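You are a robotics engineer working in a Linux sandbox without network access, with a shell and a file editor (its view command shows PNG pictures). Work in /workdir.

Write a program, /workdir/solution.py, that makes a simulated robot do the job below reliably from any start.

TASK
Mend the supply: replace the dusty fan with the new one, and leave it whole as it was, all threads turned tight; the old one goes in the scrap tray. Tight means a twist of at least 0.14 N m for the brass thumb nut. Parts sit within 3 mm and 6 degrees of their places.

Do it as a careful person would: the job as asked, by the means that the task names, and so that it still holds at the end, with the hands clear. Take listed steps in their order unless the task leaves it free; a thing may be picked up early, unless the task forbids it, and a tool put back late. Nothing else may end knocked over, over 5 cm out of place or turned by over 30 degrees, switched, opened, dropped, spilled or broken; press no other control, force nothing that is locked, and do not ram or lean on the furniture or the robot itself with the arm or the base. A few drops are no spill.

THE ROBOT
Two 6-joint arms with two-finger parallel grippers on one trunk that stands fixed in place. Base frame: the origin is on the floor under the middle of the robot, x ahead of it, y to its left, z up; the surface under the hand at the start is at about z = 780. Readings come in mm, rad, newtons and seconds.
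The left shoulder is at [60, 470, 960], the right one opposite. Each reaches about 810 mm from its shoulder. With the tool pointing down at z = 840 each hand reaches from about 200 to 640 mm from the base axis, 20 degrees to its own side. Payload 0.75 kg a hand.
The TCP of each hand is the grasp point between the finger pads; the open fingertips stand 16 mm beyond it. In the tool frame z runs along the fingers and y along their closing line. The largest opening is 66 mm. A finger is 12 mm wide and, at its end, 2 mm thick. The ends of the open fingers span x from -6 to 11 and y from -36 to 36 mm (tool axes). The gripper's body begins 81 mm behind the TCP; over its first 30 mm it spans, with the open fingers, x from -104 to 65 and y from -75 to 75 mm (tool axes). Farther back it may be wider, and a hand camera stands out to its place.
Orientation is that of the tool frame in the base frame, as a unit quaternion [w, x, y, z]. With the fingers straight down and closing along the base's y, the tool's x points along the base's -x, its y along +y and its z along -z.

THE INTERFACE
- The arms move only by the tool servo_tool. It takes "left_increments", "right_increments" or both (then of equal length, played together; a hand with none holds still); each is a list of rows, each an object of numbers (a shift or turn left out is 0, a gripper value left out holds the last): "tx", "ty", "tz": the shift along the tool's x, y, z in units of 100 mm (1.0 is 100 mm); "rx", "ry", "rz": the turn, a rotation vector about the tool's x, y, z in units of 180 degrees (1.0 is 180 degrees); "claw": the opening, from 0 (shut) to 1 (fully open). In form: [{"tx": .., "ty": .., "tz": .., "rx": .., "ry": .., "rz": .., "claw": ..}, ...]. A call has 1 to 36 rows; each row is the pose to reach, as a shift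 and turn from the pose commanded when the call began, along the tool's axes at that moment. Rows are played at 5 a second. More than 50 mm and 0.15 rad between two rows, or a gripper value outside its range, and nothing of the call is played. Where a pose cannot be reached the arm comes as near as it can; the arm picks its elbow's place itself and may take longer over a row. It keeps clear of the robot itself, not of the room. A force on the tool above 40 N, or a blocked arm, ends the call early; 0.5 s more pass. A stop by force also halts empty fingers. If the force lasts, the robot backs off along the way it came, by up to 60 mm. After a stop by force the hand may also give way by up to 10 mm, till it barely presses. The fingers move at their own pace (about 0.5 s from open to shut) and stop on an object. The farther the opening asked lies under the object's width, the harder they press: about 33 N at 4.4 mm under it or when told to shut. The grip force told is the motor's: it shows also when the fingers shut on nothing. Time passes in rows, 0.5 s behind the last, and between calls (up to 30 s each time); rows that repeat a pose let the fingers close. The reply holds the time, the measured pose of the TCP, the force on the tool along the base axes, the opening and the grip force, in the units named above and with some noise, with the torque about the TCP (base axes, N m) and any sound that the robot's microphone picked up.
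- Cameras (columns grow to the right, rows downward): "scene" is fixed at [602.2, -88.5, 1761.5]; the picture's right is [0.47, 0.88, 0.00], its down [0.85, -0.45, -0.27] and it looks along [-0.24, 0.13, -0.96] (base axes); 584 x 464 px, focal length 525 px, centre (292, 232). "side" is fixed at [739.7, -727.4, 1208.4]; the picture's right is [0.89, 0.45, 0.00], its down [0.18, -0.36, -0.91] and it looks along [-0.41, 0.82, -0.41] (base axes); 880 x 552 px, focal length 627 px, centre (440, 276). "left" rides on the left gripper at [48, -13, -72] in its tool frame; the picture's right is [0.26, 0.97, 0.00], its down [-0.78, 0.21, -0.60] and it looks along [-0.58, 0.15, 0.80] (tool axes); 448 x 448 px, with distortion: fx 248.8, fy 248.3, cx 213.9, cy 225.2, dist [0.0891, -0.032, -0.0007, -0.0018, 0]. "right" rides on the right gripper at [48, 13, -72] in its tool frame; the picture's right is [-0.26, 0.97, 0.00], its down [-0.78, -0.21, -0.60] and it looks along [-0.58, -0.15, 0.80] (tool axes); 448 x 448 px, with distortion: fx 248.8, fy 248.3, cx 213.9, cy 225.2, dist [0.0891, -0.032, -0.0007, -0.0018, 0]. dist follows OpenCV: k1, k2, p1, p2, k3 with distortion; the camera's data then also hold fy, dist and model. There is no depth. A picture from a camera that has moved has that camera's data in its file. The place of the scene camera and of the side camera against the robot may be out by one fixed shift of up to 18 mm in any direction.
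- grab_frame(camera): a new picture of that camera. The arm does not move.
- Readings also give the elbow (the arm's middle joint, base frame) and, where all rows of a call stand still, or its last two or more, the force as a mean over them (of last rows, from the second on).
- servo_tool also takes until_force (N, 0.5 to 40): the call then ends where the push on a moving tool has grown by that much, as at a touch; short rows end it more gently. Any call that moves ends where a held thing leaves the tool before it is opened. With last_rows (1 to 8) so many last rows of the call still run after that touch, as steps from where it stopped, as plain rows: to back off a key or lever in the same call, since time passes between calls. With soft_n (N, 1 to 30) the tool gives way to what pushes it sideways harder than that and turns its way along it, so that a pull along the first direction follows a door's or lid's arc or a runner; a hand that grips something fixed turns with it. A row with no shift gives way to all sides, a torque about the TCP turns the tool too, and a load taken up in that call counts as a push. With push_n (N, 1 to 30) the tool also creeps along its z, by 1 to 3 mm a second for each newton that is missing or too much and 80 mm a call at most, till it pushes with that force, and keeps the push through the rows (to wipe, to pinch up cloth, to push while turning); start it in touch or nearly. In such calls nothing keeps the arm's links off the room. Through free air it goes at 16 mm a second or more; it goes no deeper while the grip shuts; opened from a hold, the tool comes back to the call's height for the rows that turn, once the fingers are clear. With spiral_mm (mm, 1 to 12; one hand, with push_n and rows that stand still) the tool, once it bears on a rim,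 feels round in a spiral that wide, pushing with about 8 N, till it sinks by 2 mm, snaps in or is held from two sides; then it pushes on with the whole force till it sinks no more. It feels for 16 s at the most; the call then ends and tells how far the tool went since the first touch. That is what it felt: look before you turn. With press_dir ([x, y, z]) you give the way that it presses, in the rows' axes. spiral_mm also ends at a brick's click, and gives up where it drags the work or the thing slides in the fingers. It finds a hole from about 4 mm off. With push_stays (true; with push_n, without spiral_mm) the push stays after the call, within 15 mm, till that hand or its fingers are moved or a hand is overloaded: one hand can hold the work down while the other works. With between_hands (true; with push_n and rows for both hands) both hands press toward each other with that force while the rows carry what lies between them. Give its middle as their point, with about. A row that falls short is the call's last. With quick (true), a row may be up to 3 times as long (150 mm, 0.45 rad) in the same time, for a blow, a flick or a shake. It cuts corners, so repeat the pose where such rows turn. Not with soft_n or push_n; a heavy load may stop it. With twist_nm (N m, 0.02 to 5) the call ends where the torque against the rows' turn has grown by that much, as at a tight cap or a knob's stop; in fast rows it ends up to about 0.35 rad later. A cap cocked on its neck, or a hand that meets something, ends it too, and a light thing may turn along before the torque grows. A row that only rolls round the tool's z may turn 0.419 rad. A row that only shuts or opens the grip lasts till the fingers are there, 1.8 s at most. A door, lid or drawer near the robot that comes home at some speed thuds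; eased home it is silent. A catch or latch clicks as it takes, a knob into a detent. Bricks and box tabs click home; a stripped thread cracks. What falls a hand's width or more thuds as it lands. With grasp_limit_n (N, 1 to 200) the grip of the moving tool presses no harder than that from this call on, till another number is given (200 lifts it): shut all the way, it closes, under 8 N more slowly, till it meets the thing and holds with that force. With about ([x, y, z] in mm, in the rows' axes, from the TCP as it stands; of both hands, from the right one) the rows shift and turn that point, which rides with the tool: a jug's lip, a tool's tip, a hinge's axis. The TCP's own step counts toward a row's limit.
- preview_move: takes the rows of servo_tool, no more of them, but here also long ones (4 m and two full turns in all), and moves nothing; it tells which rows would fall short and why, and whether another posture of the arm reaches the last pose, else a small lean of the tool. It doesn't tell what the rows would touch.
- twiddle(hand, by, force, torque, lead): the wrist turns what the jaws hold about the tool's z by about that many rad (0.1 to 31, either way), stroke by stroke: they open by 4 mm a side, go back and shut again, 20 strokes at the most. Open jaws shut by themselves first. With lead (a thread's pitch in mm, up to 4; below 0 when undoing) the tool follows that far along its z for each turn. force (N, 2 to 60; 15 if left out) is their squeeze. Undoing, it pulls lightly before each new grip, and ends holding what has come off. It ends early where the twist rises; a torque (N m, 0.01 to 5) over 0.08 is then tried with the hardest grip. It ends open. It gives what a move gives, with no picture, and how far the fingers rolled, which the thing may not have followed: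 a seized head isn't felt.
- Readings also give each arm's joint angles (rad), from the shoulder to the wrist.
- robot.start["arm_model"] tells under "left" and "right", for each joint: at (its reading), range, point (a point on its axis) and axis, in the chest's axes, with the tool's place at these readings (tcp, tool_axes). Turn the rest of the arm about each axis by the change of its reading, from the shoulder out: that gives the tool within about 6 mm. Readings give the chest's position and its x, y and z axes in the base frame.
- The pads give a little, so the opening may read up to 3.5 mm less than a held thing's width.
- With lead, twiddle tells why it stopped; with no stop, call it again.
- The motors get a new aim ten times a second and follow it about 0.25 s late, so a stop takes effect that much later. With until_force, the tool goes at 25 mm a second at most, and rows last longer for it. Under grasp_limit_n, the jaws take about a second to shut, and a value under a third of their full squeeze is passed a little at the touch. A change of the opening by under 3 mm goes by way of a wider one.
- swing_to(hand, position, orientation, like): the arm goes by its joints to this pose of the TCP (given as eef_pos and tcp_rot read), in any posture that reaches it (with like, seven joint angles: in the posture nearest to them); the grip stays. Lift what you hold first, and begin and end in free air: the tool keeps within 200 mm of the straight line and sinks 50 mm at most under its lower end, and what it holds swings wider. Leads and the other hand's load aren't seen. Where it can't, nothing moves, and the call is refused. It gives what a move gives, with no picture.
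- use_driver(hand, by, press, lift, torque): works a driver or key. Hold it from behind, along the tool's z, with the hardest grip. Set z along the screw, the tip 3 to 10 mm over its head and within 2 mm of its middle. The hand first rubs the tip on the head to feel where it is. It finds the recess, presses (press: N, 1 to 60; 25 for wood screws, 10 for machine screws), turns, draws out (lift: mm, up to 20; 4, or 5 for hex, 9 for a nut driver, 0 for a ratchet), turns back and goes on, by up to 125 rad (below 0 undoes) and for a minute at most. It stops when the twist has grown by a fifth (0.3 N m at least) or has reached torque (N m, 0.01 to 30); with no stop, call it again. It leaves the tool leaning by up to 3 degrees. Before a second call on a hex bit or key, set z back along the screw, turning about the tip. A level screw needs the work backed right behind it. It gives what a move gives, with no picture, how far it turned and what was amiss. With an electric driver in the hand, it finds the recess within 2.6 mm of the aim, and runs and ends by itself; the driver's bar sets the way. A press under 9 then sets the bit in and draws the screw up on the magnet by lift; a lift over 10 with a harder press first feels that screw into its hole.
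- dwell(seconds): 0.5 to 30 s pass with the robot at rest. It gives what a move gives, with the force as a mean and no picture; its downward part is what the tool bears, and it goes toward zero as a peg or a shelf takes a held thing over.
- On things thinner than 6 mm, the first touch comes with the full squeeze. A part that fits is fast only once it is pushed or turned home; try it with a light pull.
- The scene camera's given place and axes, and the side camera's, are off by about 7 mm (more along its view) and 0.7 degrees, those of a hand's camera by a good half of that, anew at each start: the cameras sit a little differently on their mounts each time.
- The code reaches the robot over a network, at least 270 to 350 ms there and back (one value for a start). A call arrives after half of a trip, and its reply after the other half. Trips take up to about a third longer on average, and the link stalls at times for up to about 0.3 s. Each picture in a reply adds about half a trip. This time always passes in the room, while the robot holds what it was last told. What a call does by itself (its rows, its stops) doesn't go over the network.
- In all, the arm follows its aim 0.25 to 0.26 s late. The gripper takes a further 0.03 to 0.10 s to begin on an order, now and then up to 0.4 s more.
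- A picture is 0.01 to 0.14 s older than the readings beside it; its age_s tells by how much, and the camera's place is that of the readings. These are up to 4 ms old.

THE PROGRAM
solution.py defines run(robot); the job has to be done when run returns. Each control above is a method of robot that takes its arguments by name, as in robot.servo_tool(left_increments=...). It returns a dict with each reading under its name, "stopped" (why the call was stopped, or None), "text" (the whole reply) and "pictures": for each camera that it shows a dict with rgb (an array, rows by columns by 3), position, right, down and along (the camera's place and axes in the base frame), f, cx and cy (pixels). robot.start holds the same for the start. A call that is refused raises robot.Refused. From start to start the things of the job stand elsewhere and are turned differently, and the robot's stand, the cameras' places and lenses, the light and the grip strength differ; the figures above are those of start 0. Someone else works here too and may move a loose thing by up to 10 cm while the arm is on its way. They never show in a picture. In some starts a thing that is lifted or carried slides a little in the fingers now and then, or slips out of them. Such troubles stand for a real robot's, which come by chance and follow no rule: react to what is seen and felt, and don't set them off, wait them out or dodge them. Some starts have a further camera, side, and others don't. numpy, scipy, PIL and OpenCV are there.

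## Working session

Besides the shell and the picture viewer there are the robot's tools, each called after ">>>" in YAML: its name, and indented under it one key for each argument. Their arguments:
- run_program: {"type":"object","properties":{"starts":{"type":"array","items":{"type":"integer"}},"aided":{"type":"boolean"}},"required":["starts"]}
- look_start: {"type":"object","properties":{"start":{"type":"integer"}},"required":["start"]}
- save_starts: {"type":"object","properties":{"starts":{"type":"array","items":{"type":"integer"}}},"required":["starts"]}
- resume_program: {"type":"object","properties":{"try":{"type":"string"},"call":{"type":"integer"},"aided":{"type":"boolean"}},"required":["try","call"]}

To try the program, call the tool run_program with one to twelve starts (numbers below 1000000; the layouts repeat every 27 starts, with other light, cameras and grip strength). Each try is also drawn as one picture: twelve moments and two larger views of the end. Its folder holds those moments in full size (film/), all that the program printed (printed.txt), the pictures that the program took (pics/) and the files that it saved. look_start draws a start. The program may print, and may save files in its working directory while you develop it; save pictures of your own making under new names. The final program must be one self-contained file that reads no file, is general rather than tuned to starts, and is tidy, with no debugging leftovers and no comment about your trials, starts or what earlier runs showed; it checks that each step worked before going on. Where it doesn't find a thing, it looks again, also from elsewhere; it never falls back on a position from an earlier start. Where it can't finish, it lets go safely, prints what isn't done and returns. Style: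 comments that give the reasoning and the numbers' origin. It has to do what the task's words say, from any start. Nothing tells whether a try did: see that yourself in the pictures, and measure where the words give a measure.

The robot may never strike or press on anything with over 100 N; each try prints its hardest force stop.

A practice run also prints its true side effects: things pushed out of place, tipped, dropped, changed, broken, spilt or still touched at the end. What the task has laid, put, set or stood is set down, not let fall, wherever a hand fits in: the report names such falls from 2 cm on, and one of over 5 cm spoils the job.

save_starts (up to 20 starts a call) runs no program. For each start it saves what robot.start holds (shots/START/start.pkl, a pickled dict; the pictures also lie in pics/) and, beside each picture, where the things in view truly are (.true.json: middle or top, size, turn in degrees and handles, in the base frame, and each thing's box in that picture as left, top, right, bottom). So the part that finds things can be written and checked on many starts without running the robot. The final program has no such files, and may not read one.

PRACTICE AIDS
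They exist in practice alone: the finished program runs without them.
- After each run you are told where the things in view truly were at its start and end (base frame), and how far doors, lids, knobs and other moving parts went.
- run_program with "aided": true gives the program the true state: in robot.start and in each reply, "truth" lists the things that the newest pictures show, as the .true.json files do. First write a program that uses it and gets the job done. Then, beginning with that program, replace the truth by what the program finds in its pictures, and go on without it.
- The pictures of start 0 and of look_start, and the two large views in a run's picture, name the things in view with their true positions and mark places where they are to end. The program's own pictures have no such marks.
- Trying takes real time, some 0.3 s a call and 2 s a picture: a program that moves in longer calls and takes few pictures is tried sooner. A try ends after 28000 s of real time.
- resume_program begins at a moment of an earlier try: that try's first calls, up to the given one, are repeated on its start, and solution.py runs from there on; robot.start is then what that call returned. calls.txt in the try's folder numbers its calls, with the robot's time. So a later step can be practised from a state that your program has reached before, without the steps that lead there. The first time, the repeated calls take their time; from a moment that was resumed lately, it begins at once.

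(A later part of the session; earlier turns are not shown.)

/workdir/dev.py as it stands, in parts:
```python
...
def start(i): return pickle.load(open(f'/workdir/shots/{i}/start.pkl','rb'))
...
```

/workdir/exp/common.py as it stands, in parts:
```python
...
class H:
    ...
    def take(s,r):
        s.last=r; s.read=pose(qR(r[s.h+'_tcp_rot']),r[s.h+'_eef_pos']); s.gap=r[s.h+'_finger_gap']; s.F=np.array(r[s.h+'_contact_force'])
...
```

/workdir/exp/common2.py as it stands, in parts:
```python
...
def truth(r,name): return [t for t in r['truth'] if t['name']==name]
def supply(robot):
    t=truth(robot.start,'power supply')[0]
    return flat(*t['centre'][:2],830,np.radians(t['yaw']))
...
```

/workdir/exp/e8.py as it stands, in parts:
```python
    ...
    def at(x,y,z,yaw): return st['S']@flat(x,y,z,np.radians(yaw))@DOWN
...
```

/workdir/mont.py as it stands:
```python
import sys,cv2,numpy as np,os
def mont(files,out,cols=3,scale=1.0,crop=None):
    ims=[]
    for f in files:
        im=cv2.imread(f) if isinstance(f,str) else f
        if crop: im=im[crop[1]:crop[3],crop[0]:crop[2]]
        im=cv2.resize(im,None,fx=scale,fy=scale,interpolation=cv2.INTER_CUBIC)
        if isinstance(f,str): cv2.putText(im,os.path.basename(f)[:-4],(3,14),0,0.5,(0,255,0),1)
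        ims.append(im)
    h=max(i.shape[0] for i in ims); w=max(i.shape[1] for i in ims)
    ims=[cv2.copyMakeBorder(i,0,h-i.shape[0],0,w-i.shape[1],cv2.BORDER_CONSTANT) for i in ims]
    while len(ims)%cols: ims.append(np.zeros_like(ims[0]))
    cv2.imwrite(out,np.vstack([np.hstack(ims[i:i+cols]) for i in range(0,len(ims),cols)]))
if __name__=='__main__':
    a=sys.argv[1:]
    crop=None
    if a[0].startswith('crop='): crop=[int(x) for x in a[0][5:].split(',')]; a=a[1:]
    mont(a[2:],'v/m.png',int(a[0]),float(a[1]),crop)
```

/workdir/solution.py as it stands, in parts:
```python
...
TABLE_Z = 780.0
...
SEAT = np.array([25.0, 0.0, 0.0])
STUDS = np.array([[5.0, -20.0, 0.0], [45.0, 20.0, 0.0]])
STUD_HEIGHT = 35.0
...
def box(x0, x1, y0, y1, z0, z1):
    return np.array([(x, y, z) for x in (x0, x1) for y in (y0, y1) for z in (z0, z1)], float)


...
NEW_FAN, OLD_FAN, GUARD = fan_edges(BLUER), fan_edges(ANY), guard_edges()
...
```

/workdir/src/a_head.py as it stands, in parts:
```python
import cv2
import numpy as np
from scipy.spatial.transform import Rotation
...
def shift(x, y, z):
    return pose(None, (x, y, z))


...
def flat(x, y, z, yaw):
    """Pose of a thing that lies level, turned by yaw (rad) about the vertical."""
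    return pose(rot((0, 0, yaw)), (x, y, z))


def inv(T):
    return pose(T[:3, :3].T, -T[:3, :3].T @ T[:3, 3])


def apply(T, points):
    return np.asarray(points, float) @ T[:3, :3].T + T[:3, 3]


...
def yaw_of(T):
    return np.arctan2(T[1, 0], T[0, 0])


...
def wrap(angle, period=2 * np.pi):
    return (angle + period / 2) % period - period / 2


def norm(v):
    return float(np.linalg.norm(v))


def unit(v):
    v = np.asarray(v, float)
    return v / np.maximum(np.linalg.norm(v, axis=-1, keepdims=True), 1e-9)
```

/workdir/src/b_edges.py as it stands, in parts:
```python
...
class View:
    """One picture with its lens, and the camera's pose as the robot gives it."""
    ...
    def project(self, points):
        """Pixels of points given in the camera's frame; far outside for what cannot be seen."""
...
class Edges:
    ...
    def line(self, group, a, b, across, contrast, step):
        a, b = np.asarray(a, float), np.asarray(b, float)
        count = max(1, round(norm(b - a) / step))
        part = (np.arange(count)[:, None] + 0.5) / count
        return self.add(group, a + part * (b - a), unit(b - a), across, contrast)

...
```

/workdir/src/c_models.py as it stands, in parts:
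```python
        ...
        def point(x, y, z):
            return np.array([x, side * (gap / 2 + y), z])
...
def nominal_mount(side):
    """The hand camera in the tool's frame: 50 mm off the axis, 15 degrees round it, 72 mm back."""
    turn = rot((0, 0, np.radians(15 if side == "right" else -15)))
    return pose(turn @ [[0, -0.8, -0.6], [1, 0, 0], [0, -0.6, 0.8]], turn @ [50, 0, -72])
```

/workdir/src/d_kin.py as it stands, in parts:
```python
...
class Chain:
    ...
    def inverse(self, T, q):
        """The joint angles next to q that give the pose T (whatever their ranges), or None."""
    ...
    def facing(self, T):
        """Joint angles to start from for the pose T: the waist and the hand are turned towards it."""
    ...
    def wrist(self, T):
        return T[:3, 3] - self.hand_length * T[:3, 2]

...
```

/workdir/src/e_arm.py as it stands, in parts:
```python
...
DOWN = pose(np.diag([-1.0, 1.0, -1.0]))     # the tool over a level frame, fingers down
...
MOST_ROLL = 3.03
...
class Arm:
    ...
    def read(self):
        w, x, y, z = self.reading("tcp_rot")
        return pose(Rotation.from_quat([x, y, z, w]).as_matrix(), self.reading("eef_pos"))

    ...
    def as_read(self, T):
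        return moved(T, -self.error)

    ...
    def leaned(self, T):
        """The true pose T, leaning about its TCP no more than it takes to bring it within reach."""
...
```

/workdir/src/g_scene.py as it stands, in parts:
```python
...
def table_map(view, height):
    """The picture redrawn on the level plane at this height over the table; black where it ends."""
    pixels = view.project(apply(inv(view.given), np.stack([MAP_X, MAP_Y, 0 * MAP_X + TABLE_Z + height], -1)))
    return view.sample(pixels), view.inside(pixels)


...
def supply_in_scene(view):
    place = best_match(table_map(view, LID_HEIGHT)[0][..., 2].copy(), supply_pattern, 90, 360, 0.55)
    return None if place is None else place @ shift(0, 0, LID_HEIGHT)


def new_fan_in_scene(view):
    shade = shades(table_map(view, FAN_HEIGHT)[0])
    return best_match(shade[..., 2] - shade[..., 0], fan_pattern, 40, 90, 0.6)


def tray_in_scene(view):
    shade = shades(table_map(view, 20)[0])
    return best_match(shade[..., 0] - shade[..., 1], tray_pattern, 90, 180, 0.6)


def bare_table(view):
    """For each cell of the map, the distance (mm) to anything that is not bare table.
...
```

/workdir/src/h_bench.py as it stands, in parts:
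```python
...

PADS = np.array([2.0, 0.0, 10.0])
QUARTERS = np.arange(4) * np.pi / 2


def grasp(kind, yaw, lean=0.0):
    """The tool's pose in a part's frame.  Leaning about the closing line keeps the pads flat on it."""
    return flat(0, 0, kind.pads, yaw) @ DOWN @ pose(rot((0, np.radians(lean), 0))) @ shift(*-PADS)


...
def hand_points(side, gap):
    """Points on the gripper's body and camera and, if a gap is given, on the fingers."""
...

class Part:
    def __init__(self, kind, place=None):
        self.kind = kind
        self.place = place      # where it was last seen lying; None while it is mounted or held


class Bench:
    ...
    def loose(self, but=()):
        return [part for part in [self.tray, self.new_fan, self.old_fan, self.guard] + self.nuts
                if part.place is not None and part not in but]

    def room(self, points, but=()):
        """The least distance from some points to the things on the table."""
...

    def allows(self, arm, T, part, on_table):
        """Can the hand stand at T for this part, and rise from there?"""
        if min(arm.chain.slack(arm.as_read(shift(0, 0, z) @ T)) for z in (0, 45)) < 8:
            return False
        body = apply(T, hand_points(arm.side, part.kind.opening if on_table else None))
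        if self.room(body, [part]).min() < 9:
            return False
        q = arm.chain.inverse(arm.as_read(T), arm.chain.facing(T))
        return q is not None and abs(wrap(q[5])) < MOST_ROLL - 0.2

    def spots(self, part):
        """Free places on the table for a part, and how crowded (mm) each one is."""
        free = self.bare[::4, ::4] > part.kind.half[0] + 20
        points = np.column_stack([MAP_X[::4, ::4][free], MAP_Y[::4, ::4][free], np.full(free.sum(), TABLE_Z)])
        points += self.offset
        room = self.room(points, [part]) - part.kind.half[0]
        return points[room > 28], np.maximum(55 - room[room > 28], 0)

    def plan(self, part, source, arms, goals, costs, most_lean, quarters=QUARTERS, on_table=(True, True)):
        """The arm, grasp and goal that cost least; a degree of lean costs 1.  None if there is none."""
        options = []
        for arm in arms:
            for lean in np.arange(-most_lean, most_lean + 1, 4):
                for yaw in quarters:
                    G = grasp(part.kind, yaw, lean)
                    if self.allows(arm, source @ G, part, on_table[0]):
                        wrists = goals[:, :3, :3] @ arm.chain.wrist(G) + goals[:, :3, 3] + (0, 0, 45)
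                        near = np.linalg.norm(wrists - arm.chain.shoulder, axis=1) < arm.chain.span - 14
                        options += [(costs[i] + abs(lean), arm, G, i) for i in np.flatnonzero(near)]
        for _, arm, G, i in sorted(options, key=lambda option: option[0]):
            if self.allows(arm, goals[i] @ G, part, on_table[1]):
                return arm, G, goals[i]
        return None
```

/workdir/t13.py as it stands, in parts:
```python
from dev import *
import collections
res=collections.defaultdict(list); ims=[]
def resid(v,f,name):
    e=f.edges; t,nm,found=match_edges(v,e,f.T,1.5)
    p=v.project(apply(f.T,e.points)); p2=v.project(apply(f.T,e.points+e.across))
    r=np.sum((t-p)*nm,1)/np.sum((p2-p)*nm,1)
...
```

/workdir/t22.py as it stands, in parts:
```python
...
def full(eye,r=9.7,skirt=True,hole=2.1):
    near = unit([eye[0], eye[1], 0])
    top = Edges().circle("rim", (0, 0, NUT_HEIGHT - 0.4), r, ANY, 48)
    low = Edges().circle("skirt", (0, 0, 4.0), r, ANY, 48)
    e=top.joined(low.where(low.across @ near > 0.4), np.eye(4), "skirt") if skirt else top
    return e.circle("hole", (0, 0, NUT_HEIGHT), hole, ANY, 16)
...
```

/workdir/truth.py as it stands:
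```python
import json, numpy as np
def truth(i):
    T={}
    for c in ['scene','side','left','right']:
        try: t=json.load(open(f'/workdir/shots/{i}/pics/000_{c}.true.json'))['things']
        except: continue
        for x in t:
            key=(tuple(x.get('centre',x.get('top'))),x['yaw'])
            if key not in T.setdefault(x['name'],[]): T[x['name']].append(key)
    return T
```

```bash
cd /workdir; python3 - <<'E'
import re
s=open('src/h_bench.py').read()
s=s.replace("PADS = np.array([2.0, 0.0, 10.0])","PADS = np.array([1.0, 0.0, 10.0])")
s=s.replace('''        if self.room(body, [part]).min() < 9:
''','''        if self.room(body, [part]).min() < 9 or apply(T, hand_points(arm.side, None))[:, 2].min() < TABLE_Z + 15:
''')
old=s[s.index("    def plan(self"):]
new='''    def plan(self, part, source, arms, goals, costs, most_lean, quarters=QUARTERS, on_table=(True, True)):
        """The arm, grasp and goal that cost least; a degree of lean costs 1.  None if there is none."""
        order, options = np.argsort(costs), []
        for arm, lean, yaw in itertools.product(arms, np.arange(-most_lean, most_lean + 1, 4), quarters):
            G = grasp(part.kind, yaw, lean)
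            if self.allows(arm, source @ G, part, on_table[0]):
                wrists = goals[order, :3, :3] @ arm.chain.wrist(G) + goals[order, :3, 3] + (0, 0, 45)
                near = np.linalg.norm(wrists - arm.chain.shoulder, axis=1) < arm.chain.span - 14
                options += [(costs[i] + abs(lean), arm, G, i) for i in order[near][:150]]
        for _, arm, G, i in sorted(options, key=lambda option: option[0]):
            if self.allows(arm, goals[i] @ G, part, on_table[1]):
                return Route(arm, G, goals[i])
        return None

    def onto_table(self, part, source, arms, taker, most_lean, quarters=QUARTERS, on_table=True):
        """A route to a free place that the arm called taker reaches as easily as may be."""
        points, crowding = self.spots(part)
        wrists = points + (0, 0, taker.chain.hand_length + 60)
        slack = taker.chain.span - np.linalg.norm(wrists - taker.chain.shoulder, axis=1)
        costs = (0.5 * np.maximum(45 - slack, 0) + 0.5 * np.maximum(slack - 250, 0) + 0.3 * crowding
                 + 0.03 * np.linalg.norm(points - source[:3, 3], axis=1))
        turns = np.radians([0, 45, -45, 90, -90, 135, -135, 180])
        goals = np.repeat([[flat(0, 0, 0, yaw_of(source) + turn) for turn in turns]], len(points), 0)
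        goals[..., :3, 3] = points[:, None]
        costs = costs[:, None] + np.abs(turns)
        return self.plan(part, source, arms, goals.reshape(-1, 4, 4), costs.ravel(), most_lean, quarters,
                         (on_table, True))

    def into_tray(self, source, arms, most_lean, quarters=QUARTERS, on_table=True):
        """A route for the old fan; it lies square in the tray if that can be reached."""
        shifts, turns = np.array([0, 10, -10]), np.radians(np.arange(0, 360, 22.5))
        places = list(itertools.product(shifts, shifts * 0.6, turns))
        goals = np.array([self.tray.place @ flat(x, y, TRAY_FLOOR, turn) for x, y, turn in places])
        costs = np.array([0.6 * np.hypot(x, y) + 3 * abs(wrap(turn, np.pi / 2)) for x, y, turn in places])
        return self.plan(self.old_fan, source, arms, goals, costs, most_lean, quarters, (on_table, False))

    def onto_supply(self, part, arm, point, quarters):
        """A route for a part that lies ready to go on the studs, or None."""
        turns = QUARTERS if part.kind.round else [0]
        goals = np.array([self.supply.place @ flat(point[0], point[1], self.supply.height, turn) for turn in turns])
        options = []
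        for lean, yaw in itertools.product([0] if part.kind.round else [0, 4, -4, 8, -8], quarters):
            G = grasp(part.kind, yaw, lean)
            if self.allows(arm, part.place @ G, part, True):
                options += [(abs(lean) + abs(roll_at(arm, part.place @ G)), Route(arm, G, goal)) for goal in goals
                            if arm.chain.slack(arm.as_read(shift(0, 0, 20) @ goal @ G)) > 0
                            and abs(roll_at(arm, goal @ G)) < MOST_ROLL - 0.2]
        return min(options, key=lambda option: option[0])[1] if options else None
'''
s=s.replace(old,new)
s=s.replace('''        q = arm.chain.inverse(arm.as_read(T), arm.chain.facing(T))
        return q is not None and abs(wrap(q[5])) < MOST_ROLL - 0.2
''','''        return abs(roll_at(arm, T)) < MOST_ROLL - 0.2
''')
s=s.replace('''class Part:
''','''def roll_at(arm, T):
    """The angle of the arm's last joint with the tool at T."""
    q = arm.chain.inverse(arm.as_read(arm.leaned(T)), arm.chain.facing(T))
    return np.inf if q is None else wrap(q[5])


Route = collections.namedtuple("Route", "arm grasp goal")


class Part:
''')
open('src/h_bench.py','w').write(s)
s=open('src/a_head.py').read()
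s=s.replace("import cv2\n","import collections\nimport itertools\n\nimport cv2\n",1)
open('src/a_head.py','w').write(s)
E
cat > t27.py <<'E'
# offline: route planning on all layouts
from dev import *
import time,sys
ACROSS=QUARTERS[1::2]
ims=[]
for i in range(27):
    s=start(i); t=truth(i); t0=time.time()
    P=lambda n,z: flat(*t[n][0][0][:2],z,np.radians(t[n][0][1]))
    latest=dict(s); arms=[Arm(None,x,latest) for x in('left','right')]
    v=View(s['pictures']['scene'])
    b=Bench(P('power supply',830),P('scrap tray',780),P('new fan',780),bare_table(v)); S=b.supply
    sc=supply_in_scene(v); b.offset[:2]=(S.place[:3,3]-sc[:3,3])[:2]
    def slack(a): return min(a.chain.slack(S.at(p,58)) for p in STUDS)
    w=max(arms,key=slack); out=[f'{i} {w.side} {slack(w):.0f}']
    if slack(w)<4:
        d=unit((w.chain.shoulder-S.place[:3,3])*[1,1,0])*min(18-slack(w),30); S.place=shift(*d)@S.place
    def say(tag,r): 
        out.append(f"{tag}:{'NONE' if r is None else r.arm.side[0]+str(round(np.degrees(np.arcsin(np.hypot(*r.grasp[:2,2])))))+'>'+str(r.goal[:2,3].round().astype(int).tolist())}")
    for k,(part,src) in enumerate([(b.nuts[0],S.place@shift(*STUDS[0][:2],31)),(b.nuts[1],S.place@shift(*STUDS[1][:2],31)),(b.guard,S.place@shift(25,0,20))]):
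        r=None
        if part.kind.round:
            r=b.onto_table(part,src,[w],w,0,QUARTERS,False)
        else: r=b.onto_table(part,src,[w],w,0,ACROSS,False)
        say(part.kind.name[-3:],r)
        if r: part.place=r.goal
    src=S.place@shift(25,0,0); taker=max(arms,key=lambda a:a.chain.slack(b.tray.place@DOWN))
    r=b.into_tray(src,[w],0,ACROSS,False)
    if r: say('TRAY',r)
    else:
        r=b.onto_table(b.old_fan,src,[w],taker,0,ACROSS,False); say('old',r)
        for k in range(4):
            if not r: break
            b.old_fan.place=r.goal
            r=b.into_tray(b.old_fan.place,arms,40)
            if r: say('TRAY',r); break
            r=b.onto_table(b.old_fan,b.old_fan.place,arms,taker,36); say('old',r)
    b.old_fan.place=None; S.parts=[]
    for k in range(5):
        r=b.onto_supply(b.new_fan,w,SEAT,ACROSS)
        if r: say('SEAT',r); break
        r=b.onto_table(b.new_fan,b.new_fan.place,arms,w,36); say('new',r)
        if not r: break
        b.new_fan.place=r.goal
    b.new_fan.place=None; S.parts=[NEW_FAN]
    out.append(str([b.onto_supply(b.guard,w,SEAT,ACROSS) is not None]+[b.onto_supply(n,w,STUDS[0],QUARTERS) is not None for n in b.nuts]))
    print(' '.join(out),round(time.time()-t0,1))
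E
python3 t27.py
```

```text
0 right 75 nut:r0>[280, 26] nut:r0>[290, -174] ard:r0>[340, -254] TRAY:r0>[492, -252] new:l0>[330, 66] SEAT:r4>[351, -72] [True, True, True] 1.2
1 right -0 nut:r0>[329, 14] nut:r0>[499, -156] ard:r0>[549, -236] TRAY:r0>[369, -222] new:l0>[289, -56] SEAT:r0>[434, -62] [True, True, True] 1.1
2 left 53 nut:l0>[341, 195] nut:l0>[371, 15] ard:l0>[291, 115] old:l0>[271, 5] TRAY:r16>[513, -25] new:l20>[561, 245] SEAT:l0>[433, 121] [True, True, True] 1.1
3 left -10 nut:l0>[386, 178] nut:l0>[446, 238] ard:l0>[556, 238] old:l0>[376, 248] old:l8>[396, -42] TRAY:r0>[549, -157] new:l28>[596, 348] SEAT:l0>[455, 83] [True, True, True] 1.7
4 right 38 nut:r0>[344, -148] nut:r0>[464, -138] ard:r0>[414, -218] old:r0>[534, -198] TRAY:r20>[569, -55] new:l8>[314, 102] new:l0>[314, 102] new:l0>[314, 102] new:l0>[314, 102] new:l0>[314, 102] [True, True, True] 2.3
5 right -2 nut:r0>[328, 10] nut:r0>[378, -160] ard:r0>[318, -60] TRAY:r0>[488, -216] new:l0>[348, 70] SEAT:r8>[438, -53] [True, True, True] 1.1
6 left 47 nut:l0>[316, 220] nut:l0>[496, 120] ard:l0>[406, 260] old:l0>[326, 300] old:l20>[346, -120] TRAY:r0>[541, -140] SEAT:l0>[391, 71] [True, True, True] 1.9Traceback (most recent call last):
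  File "/workdir/t27.py", line 45, in <module>
    out.append(str([b.onto_supply(b.guard,w,SEAT,ACROSS) is not None]+[b.onto_supply(n,w,STUDS[0],QUARTERS) is not None for n in b.nuts]))
                                                                       ~~~~~~~~~~~~~^^^^^^^^^^^^^^^^^^^^^^^
  File "src", line 1112, in onto_supply
ValueError: matmul: Input operand 0 does not have enough dimensions (has 0, gufunc core with signature (n?,k),(k,m?)->(n?,m?) requires 1)
```

```bash
cd /workdir; python3 - <<'E'
s=open('src/h_bench.py').read()
old=s[s.index("    def allows(self"):]
new='''    def allows(self, arm, T, part, on_table=True):
        """Can the hand stand at T for this part, and rise from there?"""
        if min(arm.chain.slack(arm.as_read(shift(0, 0, z) @ T)) for z in (0, 45)) < 8:
            return False
        body = apply(T, hand_points(arm.side, None))
        points = apply(T, hand_points(arm.side, part.kind.opening)) if on_table else body
        return (body[:, 2].min() > TABLE_Z + 15 and self.room(points, [part]).min() > 9
                and abs(roll_at(arm, T)) < MOST_ROLL - 0.2)

    def takes(self, part, place, arms, most_lean, quarters=QUARTERS):
        """The ways to take a part that lies at this place; a degree of lean costs 1."""
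        for arm, lean, yaw in itertools.product(arms, np.arange(-most_lean, most_lean + 1, 4), quarters):
            G = grasp(part.kind, yaw, lean)
            if self.allows(arm, place @ G, part):
                yield Route(arm, G, None, abs(lean) + abs(roll_at(arm, place @ G)))

    def cheapest(self, part, takes, goals, costs, on_table=True, accept=lambda goal: True):
        """Of the ways to take a part and the goals for it, the pair that costs least; or None."""
        order, options = np.argsort(costs), []
        for arm, G, _, cost in takes:
            wrists = goals[order, :3, :3] @ arm.chain.wrist(G) + goals[order, :3, 3] + (0, 0, 45)
            near = np.linalg.norm(wrists - arm.chain.shoulder, axis=1) < arm.chain.span - 14
            options += [Route(arm, G, goals[i], cost + costs[i]) for i in order[near][:200]]
        for route in sorted(options, key=lambda route: route.cost)[:1500]:
            if self.allows(route.arm, route.goal @ route.grasp, part, on_table) and accept(route.goal):
                return route
        return None

    def onto_table(self, part, source, takes, taker, quarters=QUARTERS):
        """A route to a free place where the arm called taker can take the part again, or else as
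        far towards that arm as may be."""
        free = self.bare[::4, ::4] > part.kind.half[0] + 20
        points = np.column_stack([MAP_X[::4, ::4][free], MAP_Y[::4, ::4][free], np.full(free.sum(), TABLE_Z)])
        points += self.offset
        room = self.room(points, [part]) - part.kind.half[0]
        points, room = points[room > 28], room[room > 28]
        wrists = points + (0, 0, taker.chain.hand_length + 60)
        slack = taker.chain.span - np.linalg.norm(wrists - taker.chain.shoulder, axis=1)
        costs = (0.5 * np.maximum(45 - slack, 0) + 0.5 * np.maximum(slack - 250, 0) + 0.3 * np.maximum(55 - room, 0)
                 + 0.03 * np.linalg.norm(points - source[:3, 3], axis=1))
        turns = np.radians([0, 45, -45, 90, -90, 135, -135, 180])
        goals = np.repeat([[flat(0, 0, 0, yaw_of(source) + turn) for turn in turns]], len(points), 0)
        goals[..., :3, 3] = points[:, None]
        costs = costs[:, None] + np.abs(turns)

        def accept(goal):
            far = taker.chain.slack(goal @ shift(0, 0, 60) @ DOWN) < 20
            return any(self.takes(part, goal, [taker], 32 if far else 0, quarters))
        arguments = (part, list(takes), goals.reshape(-1, 4, 4), costs.ravel())
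        return self.cheapest(*arguments, accept=accept) or self.cheapest(*arguments)

    def into_tray(self, takes):
        """A route for the old fan; it lies square in the tray's middle if that can be reached."""
        places = list(itertools.product([0, 10, -10], [0, 6, -6], np.radians(np.arange(0, 360, 22.5))))
        goals = np.array([self.tray.place @ flat(x, y, TRAY_FLOOR, turn) for x, y, turn in places])
        costs = np.array([0.6 * np.hypot(x, y) + 3 * abs(wrap(turn, np.pi / 2)) for x, y, turn in places])
        return self.cheapest(self.old_fan, takes, goals, costs, on_table=False)

    def onto_supply(self, part, takes, point):
        """A route on to the studs, or None.  A nut can go on in any turn, the others in one only."""
        goal = self.supply.place @ shift(point[0], point[1], STUD_HEIGHT)
        routes = [take._replace(goal=goal) for take in takes if part.kind.round
                  or (take.arm.chain.slack(take.arm.as_read(goal @ take.grasp)) > 0
                      and abs(roll_at(take.arm, goal @ take.grasp)) < MOST_ROLL - 0.2)]
        return min(routes, key=lambda route: route.cost, default=None)
'''
s=s.replace(old,new).replace('"arm grasp goal")','"arm grasp goal cost")').replace("QUARTERS = np.arange(4) * np.pi / 2\n","QUARTERS = np.arange(4) * np.pi / 2\nACROSS = QUARTERS[1::2]     # the jaws close along the lid's length\n")
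open('src/h_bench.py','w').write(s)
s=open('t27.py').read()
a=s.index("    for k,(part,src)"); 
s=s[:a]+'''    def held(part): return [Route(w,grasp(part.kind,np.pi/2),None,0)]
    for k,(part,src) in enumerate([(b.nuts[0],S.place@shift(*STUDS[0][:2],31)),(b.nuts[1],S.place@shift(*STUDS[1][:2],31)),(b.guard,S.place@shift(25,0,20))]):
        r=b.onto_table(part,src,held(part),w,QUARTERS if part.kind.round else ACROSS)
        say(part.kind.name[-3:],r)
        if r: part.place=r.goal
    src=S.place@shift(25,0,0); taker=max(arms,key=lambda a:a.chain.slack(b.tray.place@DOWN)); o=b.old_fan
    r=b.into_tray(held(o))
    if r: say('TRAY',r)
    else:
        r=b.onto_table(o,src,held(o),taker); say('old',r)
        for k in range(4):
            if not r: break
            o.place=r.goal
            r=b.into_tray(b.takes(o,o.place,arms,40))
            if r: say('TRAY',r); break
            r=b.onto_table(o,o.place,b.takes(o,o.place,arms,36),taker); say('old',r)
    o.place=None; S.parts=[]; n=b.new_fan
    for k in range(5):
        r=b.onto_supply(n,b.takes(n,n.place,[w],8,ACROSS),SEAT)
        if r: say('SEAT',r); break
        r=b.onto_table(n,n.place,b.takes(n,n.place,arms,36),w,ACROSS); say('new',r)
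        if not r: break
        n.place=r.goal
    n.place=None; S.parts=[NEW_FAN]
    out.append(str([b.onto_supply(b.guard,b.takes(b.guard,b.guard.place,[w],8,ACROSS),SEAT) is not None]+[b.onto_supply(n,b.takes(n,n.place,[w],0),STUDS[0]) is not None for n in b.nuts]))
    print(' '.join(out),round(time.time()-t0,1))
'''
open('t27.py','w').write(s)
E
python3 t27.py
```

```text
0 right 75 nut:r0>[460, -114] nut:r0>[290, -174] ard:r0>[340, -254] TRAY:r0>[492, -252] new:l0>[290, 46] SEAT:r0>[351, -72] [True, True, True] 1.5
1 right -0 nut:r0>[309, 24] nut:r0>[489, -176] ard:r0>[559, -236] TRAY:r0>[369, -222] new:l0>[289, -56] SEAT:r0>[434, -62] [True, True, True] 1.5
2 left 53 nut:l0>[301, 175] nut:l0>[371, 15] ard:l0>[281, 45] old:l0>[281, -65] TRAY:r16>[513, -25] new:l20>[561, 245] SEAT:l0>[433, 121] [True, True, True] 1.5
3 left -10 nut:l0>[366, 198] nut:l0>[456, 248] ard:l0>[556, 238] old:l0>[376, 268] old:l8>[396, -42] TRAY:r0>[549, -157] new:l28>[596, 348] SEAT:l0>[455, 83] [True, True, True] 3.4
4 right 38 nut:r0>[344, -148] nut:r0>[464, -138] ard:r0>[414, -218] old:r0>[534, -198] TRAY:r20>[569, -55] new:l8>[314, 102] new:r12>[534, -198] SEAT:r0>[382, -39] [True, True, True] 1.8
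5 right -2 nut:r0>[308, 10] nut:r0>[378, -160] ard:r0>[588, -300] TRAY:r0>[488, -216] new:l4>[318, -60] SEAT:r0>[438, -53] [True, True, True] 1.3
6 left 47 nut:l0>[316, 220] nut:l0>[416, 250] ard:l0>[486, 320] old:l0>[506, 90] old:l0>[506, 90] old:l0>[506, 90] old:l0>[506, 90] old:l0>[506, 90] SEAT:l0>[391, 71] [True, True, True] 14.9
7 left 7 nut:l0>[280, 75] nut:l0>[320, -15] ard:l0>[420, 275] old:l0>[550, 155] old:l4>[280, -85] TRAY:r0>[515, -147] new:NONE [True, True, True] 3.0
8 right 27 nut:r0>[361, -172] nut:r0>[371, -252] ard:r0>[391, -352] TRAY:r0>[504, -255] new:l4>[401, 8] SEAT:r4>[467, -93] [True, True, True] 1.8
9 left 55 nut:l0>[282, 162] nut:l0>[352, 2] ard:l0>[462, 282] old:l0>[292, 32] TRAY:r0>[405, -165] new:r20>[292, 72] SEAT:l0>[417, 108] [True, True, True] 1.6
10 right 47 nut:r0>[449, -78] nut:r0>[499, -138] ard:r0>[509, -238] TRAY:r0>[375, -220] new:l4>[269, 72] new:r4>[589, -308] SEAT:r0>[337, -25] [True, True, True] 2.1
11 right 61 nut:r0>[276, 28] nut:r0>[496, -172] ard:r0>[516, -262] TRAY:r0>[376, -247] new:l12>[396, 88] new:l0>[396, 88] new:l0>[396, 88] new:l0>[396, 88] new:l0>[396, 88] [True, True, True] 3.0
12 left 27 nut:l0>[332, 183] nut:l0>[292, 83] ard:l0>[412, 233] old:l0>[272, 153] TRAY:r20>[425, -257] new:l12>[542, 203] SEAT:l0>[420, 65] [True, True, True] 1.5
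13 right 93 nut:r0>[274, -176] nut:r0>[414, -156] ard:r0>[424, -316] old:r0>[564, -226] TRAY:r4>[512, -79] new:l0>[384, 74] new:r12>[564, -226] SEAT:r0>[317, -68] [True, True, True] 1.6
14 right 8 nut:r0>[294, -80] nut:r0>[484, -140] ard:r0>[554, -220] TRAY:r0>[390, -239] new:l24>[294, -160] SEAT:r0>[431, -33] [True, True, True] 1.4
15 right 29 nut:r0>[502, -148] nut:r0>[272, -138] ard:r0>[412, -418] TRAY:r0>[355, -258] new:r12>[562, -178] SEAT:r0>[406, -61] [True, True, True] 1.4
16 left 44 nut:l0>[394, 206] nut:l0>[304, 36] ard:l0>[284, 126] old:l0>[314, -54] TRAY:r0>[494, -187] new:r24>[294, -34] SEAT:l0>[416, 64] [True, True, True] 1.5
17 right 37 nut:r0>[386, -25] nut:r0>[556, -235] ard:r0>[346, -175] TRAY:r0>[429, -316] new:l8>[336, -75] SEAT:r0>[480, -137] [True, True, True] 1.1
18 right 106 nut:r0>[397, -48] nut:r0>[517, -188] ard:r0>[517, -288] TRAY:r0>[393, -346] new:r16>[327, 12] SEAT:r0>[400, -167] [True, True, True] 1.1Traceback (most recent call last):
  File "/workdir/t27.py", line 11, in <module>
    b=Bench(P('power supply',830),P('scrap tray',780),P('new fan',780),bare_table(v)); S=b.supply
                                  ~^^^^^^^^^^^^^^^^^^
  File "/workdir/t27.py", line 8, in <lambda>
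    P=lambda n,z: flat(*t[n][0][0][:2],z,np.radians(t[n][0][1]))
                        ~^^^
KeyError: 'scrap tray'
```

```bash
cd /workdir; python3 - <<'E'
s=open('src/h_bench.py').read()
old=s[s.index("        costs = (0.5 * np.maximum(45 - slack, 0)"):s.index("        turns = np.radians([0, 45")]
new='''        costs = (0.7 * np.maximum(45 - slack, 0) + 20 * (slack < 20) + 0.5 * np.maximum(slack - 250, 0)
                 + 0.3 * np.maximum(55 - room, 0) + 0.03 * np.linalg.norm(points - source[:3, 3], axis=1))
        if part not in (self.old_fan, self.new_fan):
            # Nuts and guard keep out of the fans' way: the strip that both arms reach, and the
            # room for a leaning hand.
            costs += 0.1 * np.maximum(130 - np.abs(points[:, 1]), 0)
            for other in self.loose([self.guard] + self.nuts):
                costs += 0.1 * np.maximum(170 - np.linalg.norm(points - other.place[:3, 3], axis=1), 0)
'''
s=s.replace(old,new); open('src/h_bench.py','w').write(s)
s=open('t27.py').read()
s=s.replace("    latest=dict(s);","    if 'scrap tray' not in t or 'new fan' not in t: t=truth(i+27) if i<13 else t\n    latest=dict(s);")
s=s.replace("    b=Bench(P('power supply',830),P('scrap tray',780),P('new fan',780),bare_table(v))","    b=Bench(P('power supply',830),P('scrap tray',780) if 'scrap tray' in t else tray_in_scene(v),P('new fan',780) if 'new fan' in t else new_fan_in_scene(v),bare_table(v))")
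s=s.replace("for i in range(27):","for i in map(int,sys.argv[1:]) if sys.argv[1:] else range(27):").replace("say('new',r)","say('new',r); out.append('' if r else str(n.place[:2,3])+str(np.degrees(yaw_of(n.place))))")
open('t27.py','w').write(s)
E
python3 t27.py
```

```text
0 right 75 nut:r0>[280, -164] nut:r0>[320, -234] ard:r0>[470, -114] TRAY:r0>[492, -252] new:l4>[290, 36]  SEAT:r0>[351, -72] [True, True, True] 1.2
1 right -0 nut:r0>[529, -176] nut:r0>[539, -256] ard:r0>[489, -346] TRAY:r0>[369, -222] new:l0>[309, 24]  SEAT:r0>[434, -62] [True, True, True] 1.3
2 left 53 nut:l0>[301, 175] nut:l0>[361, 265] ard:l0>[571, 385] old:l0>[361, -5] TRAY:r16>[513, -25] new:l20>[561, 245]  SEAT:l0>[433, 121] [True, True, True] 1.3
3 left -10 nut:l0>[366, 198] nut:l0>[456, 248] ard:l0>[546, 278] old:l0>[376, 268] old:l8>[396, -42] TRAY:r0>[549, -157] new:l28>[606, 368]  SEAT:l0>[455, 83] [True, True, True] 3.2
4 right 38 nut:r0>[344, -148] nut:r0>[414, -178] ard:r0>[504, -218] old:r0>[404, -288] TRAY:r20>[569, -55] new:l8>[314, 102]  new:r12>[404, -288]  SEAT:r0>[382, -39] [True, True, True] 1.7
5 right -2 nut:r0>[338, -140] nut:r0>[588, -310] ard:r0>[318, -50] TRAY:r0>[488, -216] new:l0>[328, 30]  SEAT:r0>[438, -53] [True, True, True] 1.1
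6 left 47 nut:l0>[316, 220] nut:l0>[366, 300] ard:l0>[436, 360] old:l0>[506, 90] old:l8>[516, 70] old:l20>[346, -120] TRAY:r0>[541, -140] SEAT:l0>[391, 71] [True, True, True] 4.8
7 left 7 nut:l0>[420, 255] nut:l0>[550, 215] ard:l0>[500, 305] old:l0>[280, 35] TRAY:r0>[515, -147] new:NONE [541.  27.]2.0 [True, True, True] 1.3
8 right 27 nut:r0>[351, -172] nut:r0>[351, -252] ard:r0>[391, -352] TRAY:r0>[504, -255] new:l4>[401, 8]  SEAT:r4>[467, -93] [True, True, True] 2.5
9 left 55 nut:l0>[282, 162] nut:l0>[542, 222] ard:l0>[462, 282] old:l0>[362, -18] TRAY:r0>[405, -165] new:r20>[332, -8]  SEAT:l0>[417, 108] [True, True, True] 1.4
10 right 47 nut:r0>[499, -138] nut:r0>[549, -208] ard:r0>[529, -298] TRAY:r0>[375, -220] new:l4>[269, 72]  new:r4>[439, -88]  SEAT:r0>[337, -25] [True, True, True] 2.0
11 right 61 nut:r0>[526, -172] nut:r0>[556, -242] ard:r0>[496, -282] TRAY:r0>[376, -247] new:l12>[396, 88]  new:l0>[396, 88]  new:l0>[396, 88]  new:l0>[396, 88]  new:l0>[396, 88]  [True, True, True] 3.5
12 left 27 nut:l0>[332, 183] nut:l0>[272, 133] ard:l0>[412, 233] old:l0>[272, 213] old:l28>[302, -167] TRAY:r0>[425, -257] new:l12>[542, 203]  SEAT:l0>[420, 65] [True, True, True] 3.4
13 right 93 nut:r0>[274, -176] nut:r0>[424, -196] ard:r0>[424, -316] old:r0>[564, -226] TRAY:r4>[512, -79] new:l0>[384, 74]  new:r12>[564, -226]  SEAT:r0>[317, -68] [True, True, True] 1.9
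14 right 8 nut:r0>[274, -130] nut:r0>[494, -130] ard:r0>[554, -220] TRAY:r0>[390, -239] new:l0>[314, -50]  SEAT:r0>[431, -33] [True, True, True] 1.4
15 right 29 nut:r0>[502, -148] nut:r0>[272, -138] ard:r0>[412, -418] TRAY:r0>[355, -258] new:r12>[332, -378]  SEAT:r0>[406, -61] [True, True, True] 1.2
16 left 44 nut:l0>[394, 206] nut:l0>[284, 136] ard:l0>[514, 206] old:l0>[294, 6] TRAY:r0>[494, -187] new:r24>[304, -24]  SEAT:l0>[416, 64] [True, True, True] 1.5
17 right 37 nut:r0>[346, -165] nut:r0>[566, -245] ard:r0>[556, -415] TRAY:r0>[429, -316] new:l4>[386, -25]  SEAT:r0>[480, -137] [True, True, True] 1.2
18 right 106 nut:r0>[507, -218] nut:r0>[567, -268] ard:r0>[567, -368] TRAY:r0>[393, -346] new:r16>[367, -8]  SEAT:r0>[400, -167] [True, True, True] 1.1
19 right 51 nut:r0>[498, -237] nut:r0>[438, -287] ard:r0>[348, -267] old:r0>[578, -287] TRAY:r36>[655, -82] new:l0>[378, 23]  SEAT:r0>[454, -128] [True, True, True] 2.1
20 right 53 nut:r0>[275, -130] nut:r0>[365, -160] ard:r0>[325, -240] old:r0>[525, -140] TRAY:r32>[511, 58] SEAT:r4>[322, -24] [True, True, True] 2.3
21 left 33 nut:l0>[307, 168] nut:l0>[257, 118] ard:l0>[407, 438] old:l0>[297, -42] TRAY:r0>[421, -167] SEAT:l0>[393, 49] [True, True, True] 1.4
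22 right 68 nut:r0>[429, -172] nut:r0>[509, -182] ard:r0>[349, -252] old:r0>[469, -272] TRAY:r16>[497, -9] new:l4>[399, 108]  new:r28>[469, -272]  SEAT:r0>[354, -47] [True, True, True] 1.8
23 right 12 nut:r0>[391, -357] nut:r0>[471, -357] ard:r0>[561, -257] TRAY:r0>[436, -190] new:l4>[281, 43]  SEAT:r0>[383, -22] [True, True, True] 1.6
24 right 116 nut:r0>[322, -146] nut:r0>[422, -326] ard:r0>[512, -366] old:r0>[372, -66] TRAY:r8>[612, -225] new:r28>[402, -36]  SEAT:r0>[450, -211] [True, True, True] 1.9
25 left 15 nut:l0>[396, 205] nut:l0>[346, 135] ard:l0>[466, 265] old:l0>[296, 35] TRAY:r0>[357, -90] new:l16>[576, 285]  SEAT:l0>[463, 77] [True, True, True] 1.6
26 left 13 nut:l0>[310, 141] nut:l0>[300, 221] ard:l0>[580, 361] old:l0>[330, -29] TRAY:r0>[482, -126] new:l0>[540, 251]  SEAT:l0>[441, 72] [True, True, True] 1.6
```

```bash
cd /workdir; cat >> t27.py <<'E'
    if sys.argv[1:]:
        n.place=P('new fan',780); S.parts=[]
        print('supply',S.place[:2,3],np.degrees(yaw_of(S.place)),'fan',n.place[:2,3],np.degrees(yaw_of(n.place)),'tray',b.tray.place[:2,3])
        for a in arms:
            for yaw in QUARTERS:
                row=[]
                for lean in range(-48,49,4):
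                    T=n.place@grasp(NEW_FAN,yaw,lean); sl=[a.chain.slack(shift(0,0,z)@T) for z in (0,45)]
                    if min(sl)>0: row.append(f"{lean}:s{min(sl):.0f},r{b.room(apply(T,hand_points(a.side,66)),[n]).min():.0f},z{apply(T,hand_points(a.side,None))[:,2].min()-780:.0f},q{roll_at(a,T):.1f}")
                print(a.side,round(np.degrees(yaw)),*row[:7])
        im=np.clip(b.bare*4,0,255).astype('u1'); cv2.imwrite(f'v/bare{i}.png',np.hstack([cv2.cvtColor(im,8),(255*table_map(v,0)[0][...,::-1]).astype('u1')]).transpose(1,0,2)[::-1,::-1])
E
python3 t27.py 7 11; python3 mont.py 2 1.5 v/bare7.png v/bare11.png
```

```text
7 left 7 nut:l0>[420, 255] nut:l0>[550, 215] ard:l0>[500, 305] old:l0>[280, 35] TRAY:r0>[515, -147] new:NONE [541.  27.]2.0 [True, True, True] 1.6
supply [433.  80.] -95.0 fan [541.  27.] 2.0 tray [ 515. -147.]
left 0 -48:s51,r0,z4,q1.6 -44:s45,r0,z11,q1.5 -40:s38,r0,z18,q1.3 -36:s31,r0,z25,q1.2 -32:s23,r0,z31,q1.1 -28:s14,r0,z38,q1.0 -24:s5,r0,z44,q1.0
left 90 24:s6,r0,z50,q2.2 28:s15,r1,z41,q2.1 32:s23,r0,z32,q2.0 36:s31,r0,z22,q1.9 40:s38,r0,z12,q1.8 44:s45,r0,z3,q1.7 48:s50,r0,z-7,q1.6
left 180 24:s7,r0,z50,q-2.2 28:s15,r0,z41,q-2.1 32:s24,r0,z32,q-2.0 36:s32,r0,z22,q-1.9 40:s39,r0,z12,q-1.8 44:s46,r0,z3,q-1.7 48:s51,r0,z-7,q-1.6
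left 270 -48:s49,r0,z4,q-1.6 -44:s44,r0,z11,q-1.5 -40:s37,r0,z18,q-1.3 -36:s30,r0,z25,q-1.2 -32:s22,r1,z31,q-1.1 -28:s13,r1,z38,q-1.1 -24:s5,r0,z44,q-1.0
right 0 -48:s15,r0,z4,q1.4 -44:s10,r0,z11,q1.2 -40:s3,r0,z18,q1.1
right 90 -48:s11,r0,z4,q-1.4 -44:s5,r0,z11,q-1.2
right 180 40:s4,r0,z12,q-2.0 44:s10,r0,z3,q-1.9 48:s16,r0,z-7,q-1.8
right 270 44:s6,r0,z3,q1.9 48:s11,r0,z-7,q1.8
11 right 61 nut:r0>[526, -172] nut:r0>[556, -242] ard:r0>[496, -282] TRAY:r0>[376, -247] new:l12>[396, 88]  new:l0>[396, 88]  new:l0>[396, 88]  new:l0>[396, 88]  new:l0>[396, 88]  [True, True, True] 3.9
supply [396. -65.] -63.0 fan [527.  62.] 103.0 tray [ 376. -247.]
left 0 8:s4,r63,z86,q2.5 12:s16,r67,z77,q2.4 16:s27,r72,z69,q2.4 20:s39,r74,z60,q2.3 24:s49,r75,z50,q2.2 28:s60,r76,z41,q2.1 32:s70,r77,z32,q2.0
left 90 12:s6,r8,z77,q-2.1 16:s13,r6,z69,q-2.1 20:s21,r6,z60,q-2.0 24:s28,r0,z50,q-1.9 28:s35,r0,z41,q-1.8 32:s42,r0,z32,q-1.8 36:s48,r0,z22,q-1.7
left 180 -48:s102,r81,z4,q-1.7 -44:s96,r80,z11,q-1.5 -40:s87,r79,z18,q-1.4 -36:s78,r78,z25,q-1.2 -32:s69,r77,z31,q-1.1 -28:s59,r76,z38,q-1.0 -24:s48,r71,z44,q-0.9
left 270 -48:s61,r0,z4,q1.7 -44:s57,r3,z11,q1.6 -40:s52,r6,z18,q1.6 -36:s47,r8,z25,q1.5 -32:s41,r11,z31,q1.4 -28:s34,r15,z38,q1.3 -24:s27,r21,z44,q1.2
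right 0
right 90 40:s2,r0,z12,q-2.2 44:s10,r0,z3,q-2.1 48:s17,r0,z-7,q-1.9
right 180
right 270 -48:s16,r0,z4,q1.2 -44:s9,r3,z11,q1.1 -40:s0,r6,z18,q1.0
```

View /workdir/v/m.png

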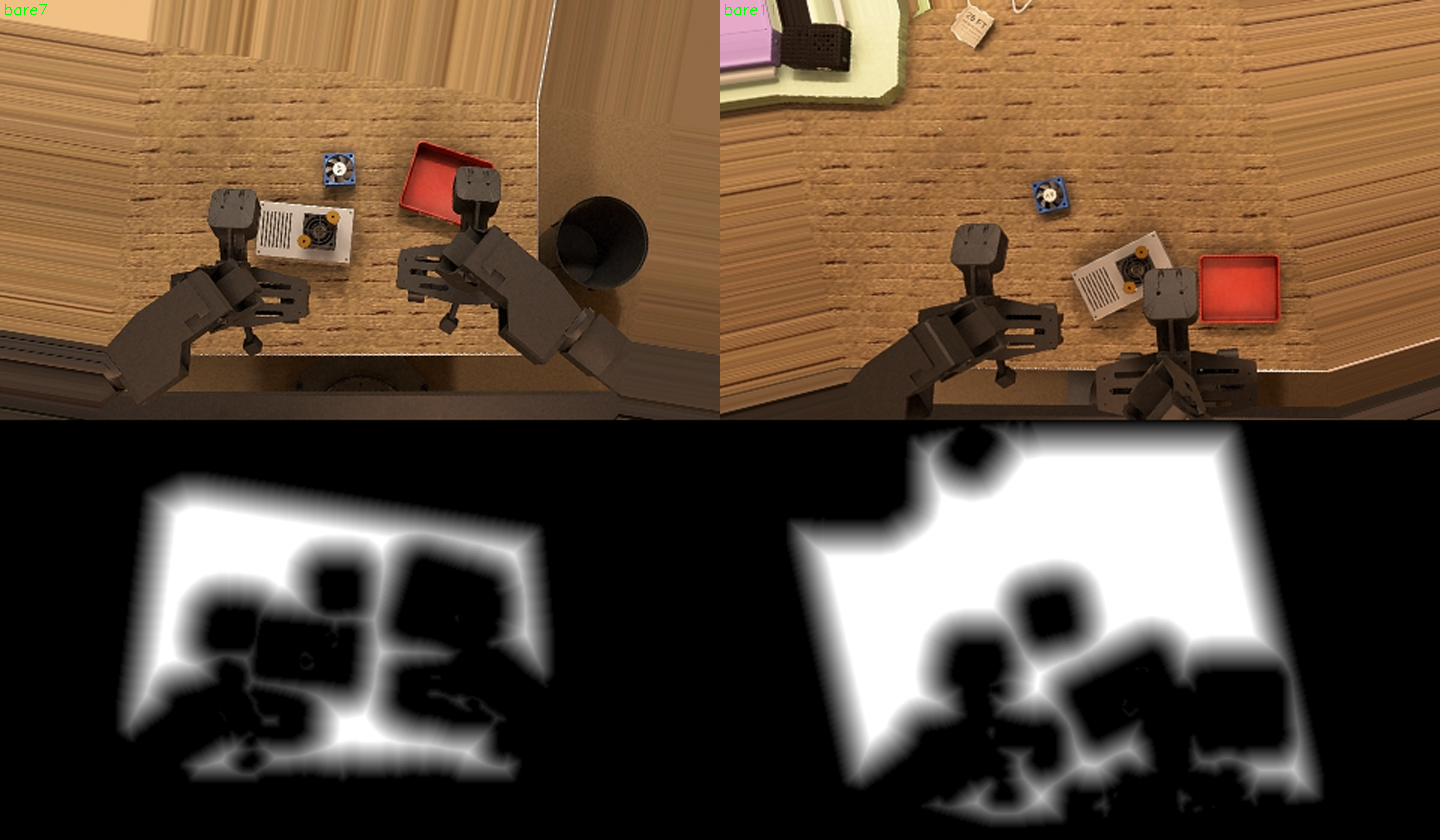

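```bash
cd /workdir; cat > t28.py <<'E'
from dev import *
def wire(im,v,T,b,s,c,o):
    P=v.project(apply(inv(v.given)@T,box(*b)))
    for i in range(8):
        for k in (1,2,4):
            if i&k==0: cv2.line(im,tuple(((P[i]-o)*s).astype(int)),tuple(((P[i|k]-o)*s).astype(int)),c,1,cv2.LINE_AA)
ims=[]
for i,cam in ((0,'side'),(7,'side'),(12,'side'),(7,'scene'),(0,'scene'),(12,'scene')):
    s=start(i)
    if cam not in s['pictures']: continue
    v=View(s['pictures'][cam])
    for side in ('right',) if cam=='side' else ('left',):
        a=Arm(None,side,dict(s)); c=v.project(apply(inv(v.given)@a.read,(0,0,-80))).astype(int); r=110 if cam=='side' else 85; k=600/(2*r)
        im=np.pad((255*v.rgb[...,::-1]**.5).astype('u1'),((200,200),(200,200),(0,0)))[200+c[1]-r:200+c[1]+r,200+c[0]-r:200+c[0]+r]
        im=cv2.resize(im,(600,600),interpolation=cv2.INTER_CUBIC); o=c-r
        wire(im,v,a.read,(-104,65,-75,75,-111,-81),k,(0,255,0),o); wire(im,v,a.read,(-30,30,-75,75,-111,-81),k,(0,0,255),o)
        wire(im,v,a.read@nominal_mount(side),(-22,22,-22,22,-24,0),k,(255,0,0),o)
        ims.append(im)
mont.mont(ims,'v/m.png',3,1)
E
python3 t28.py
```

```text
(no output)
```

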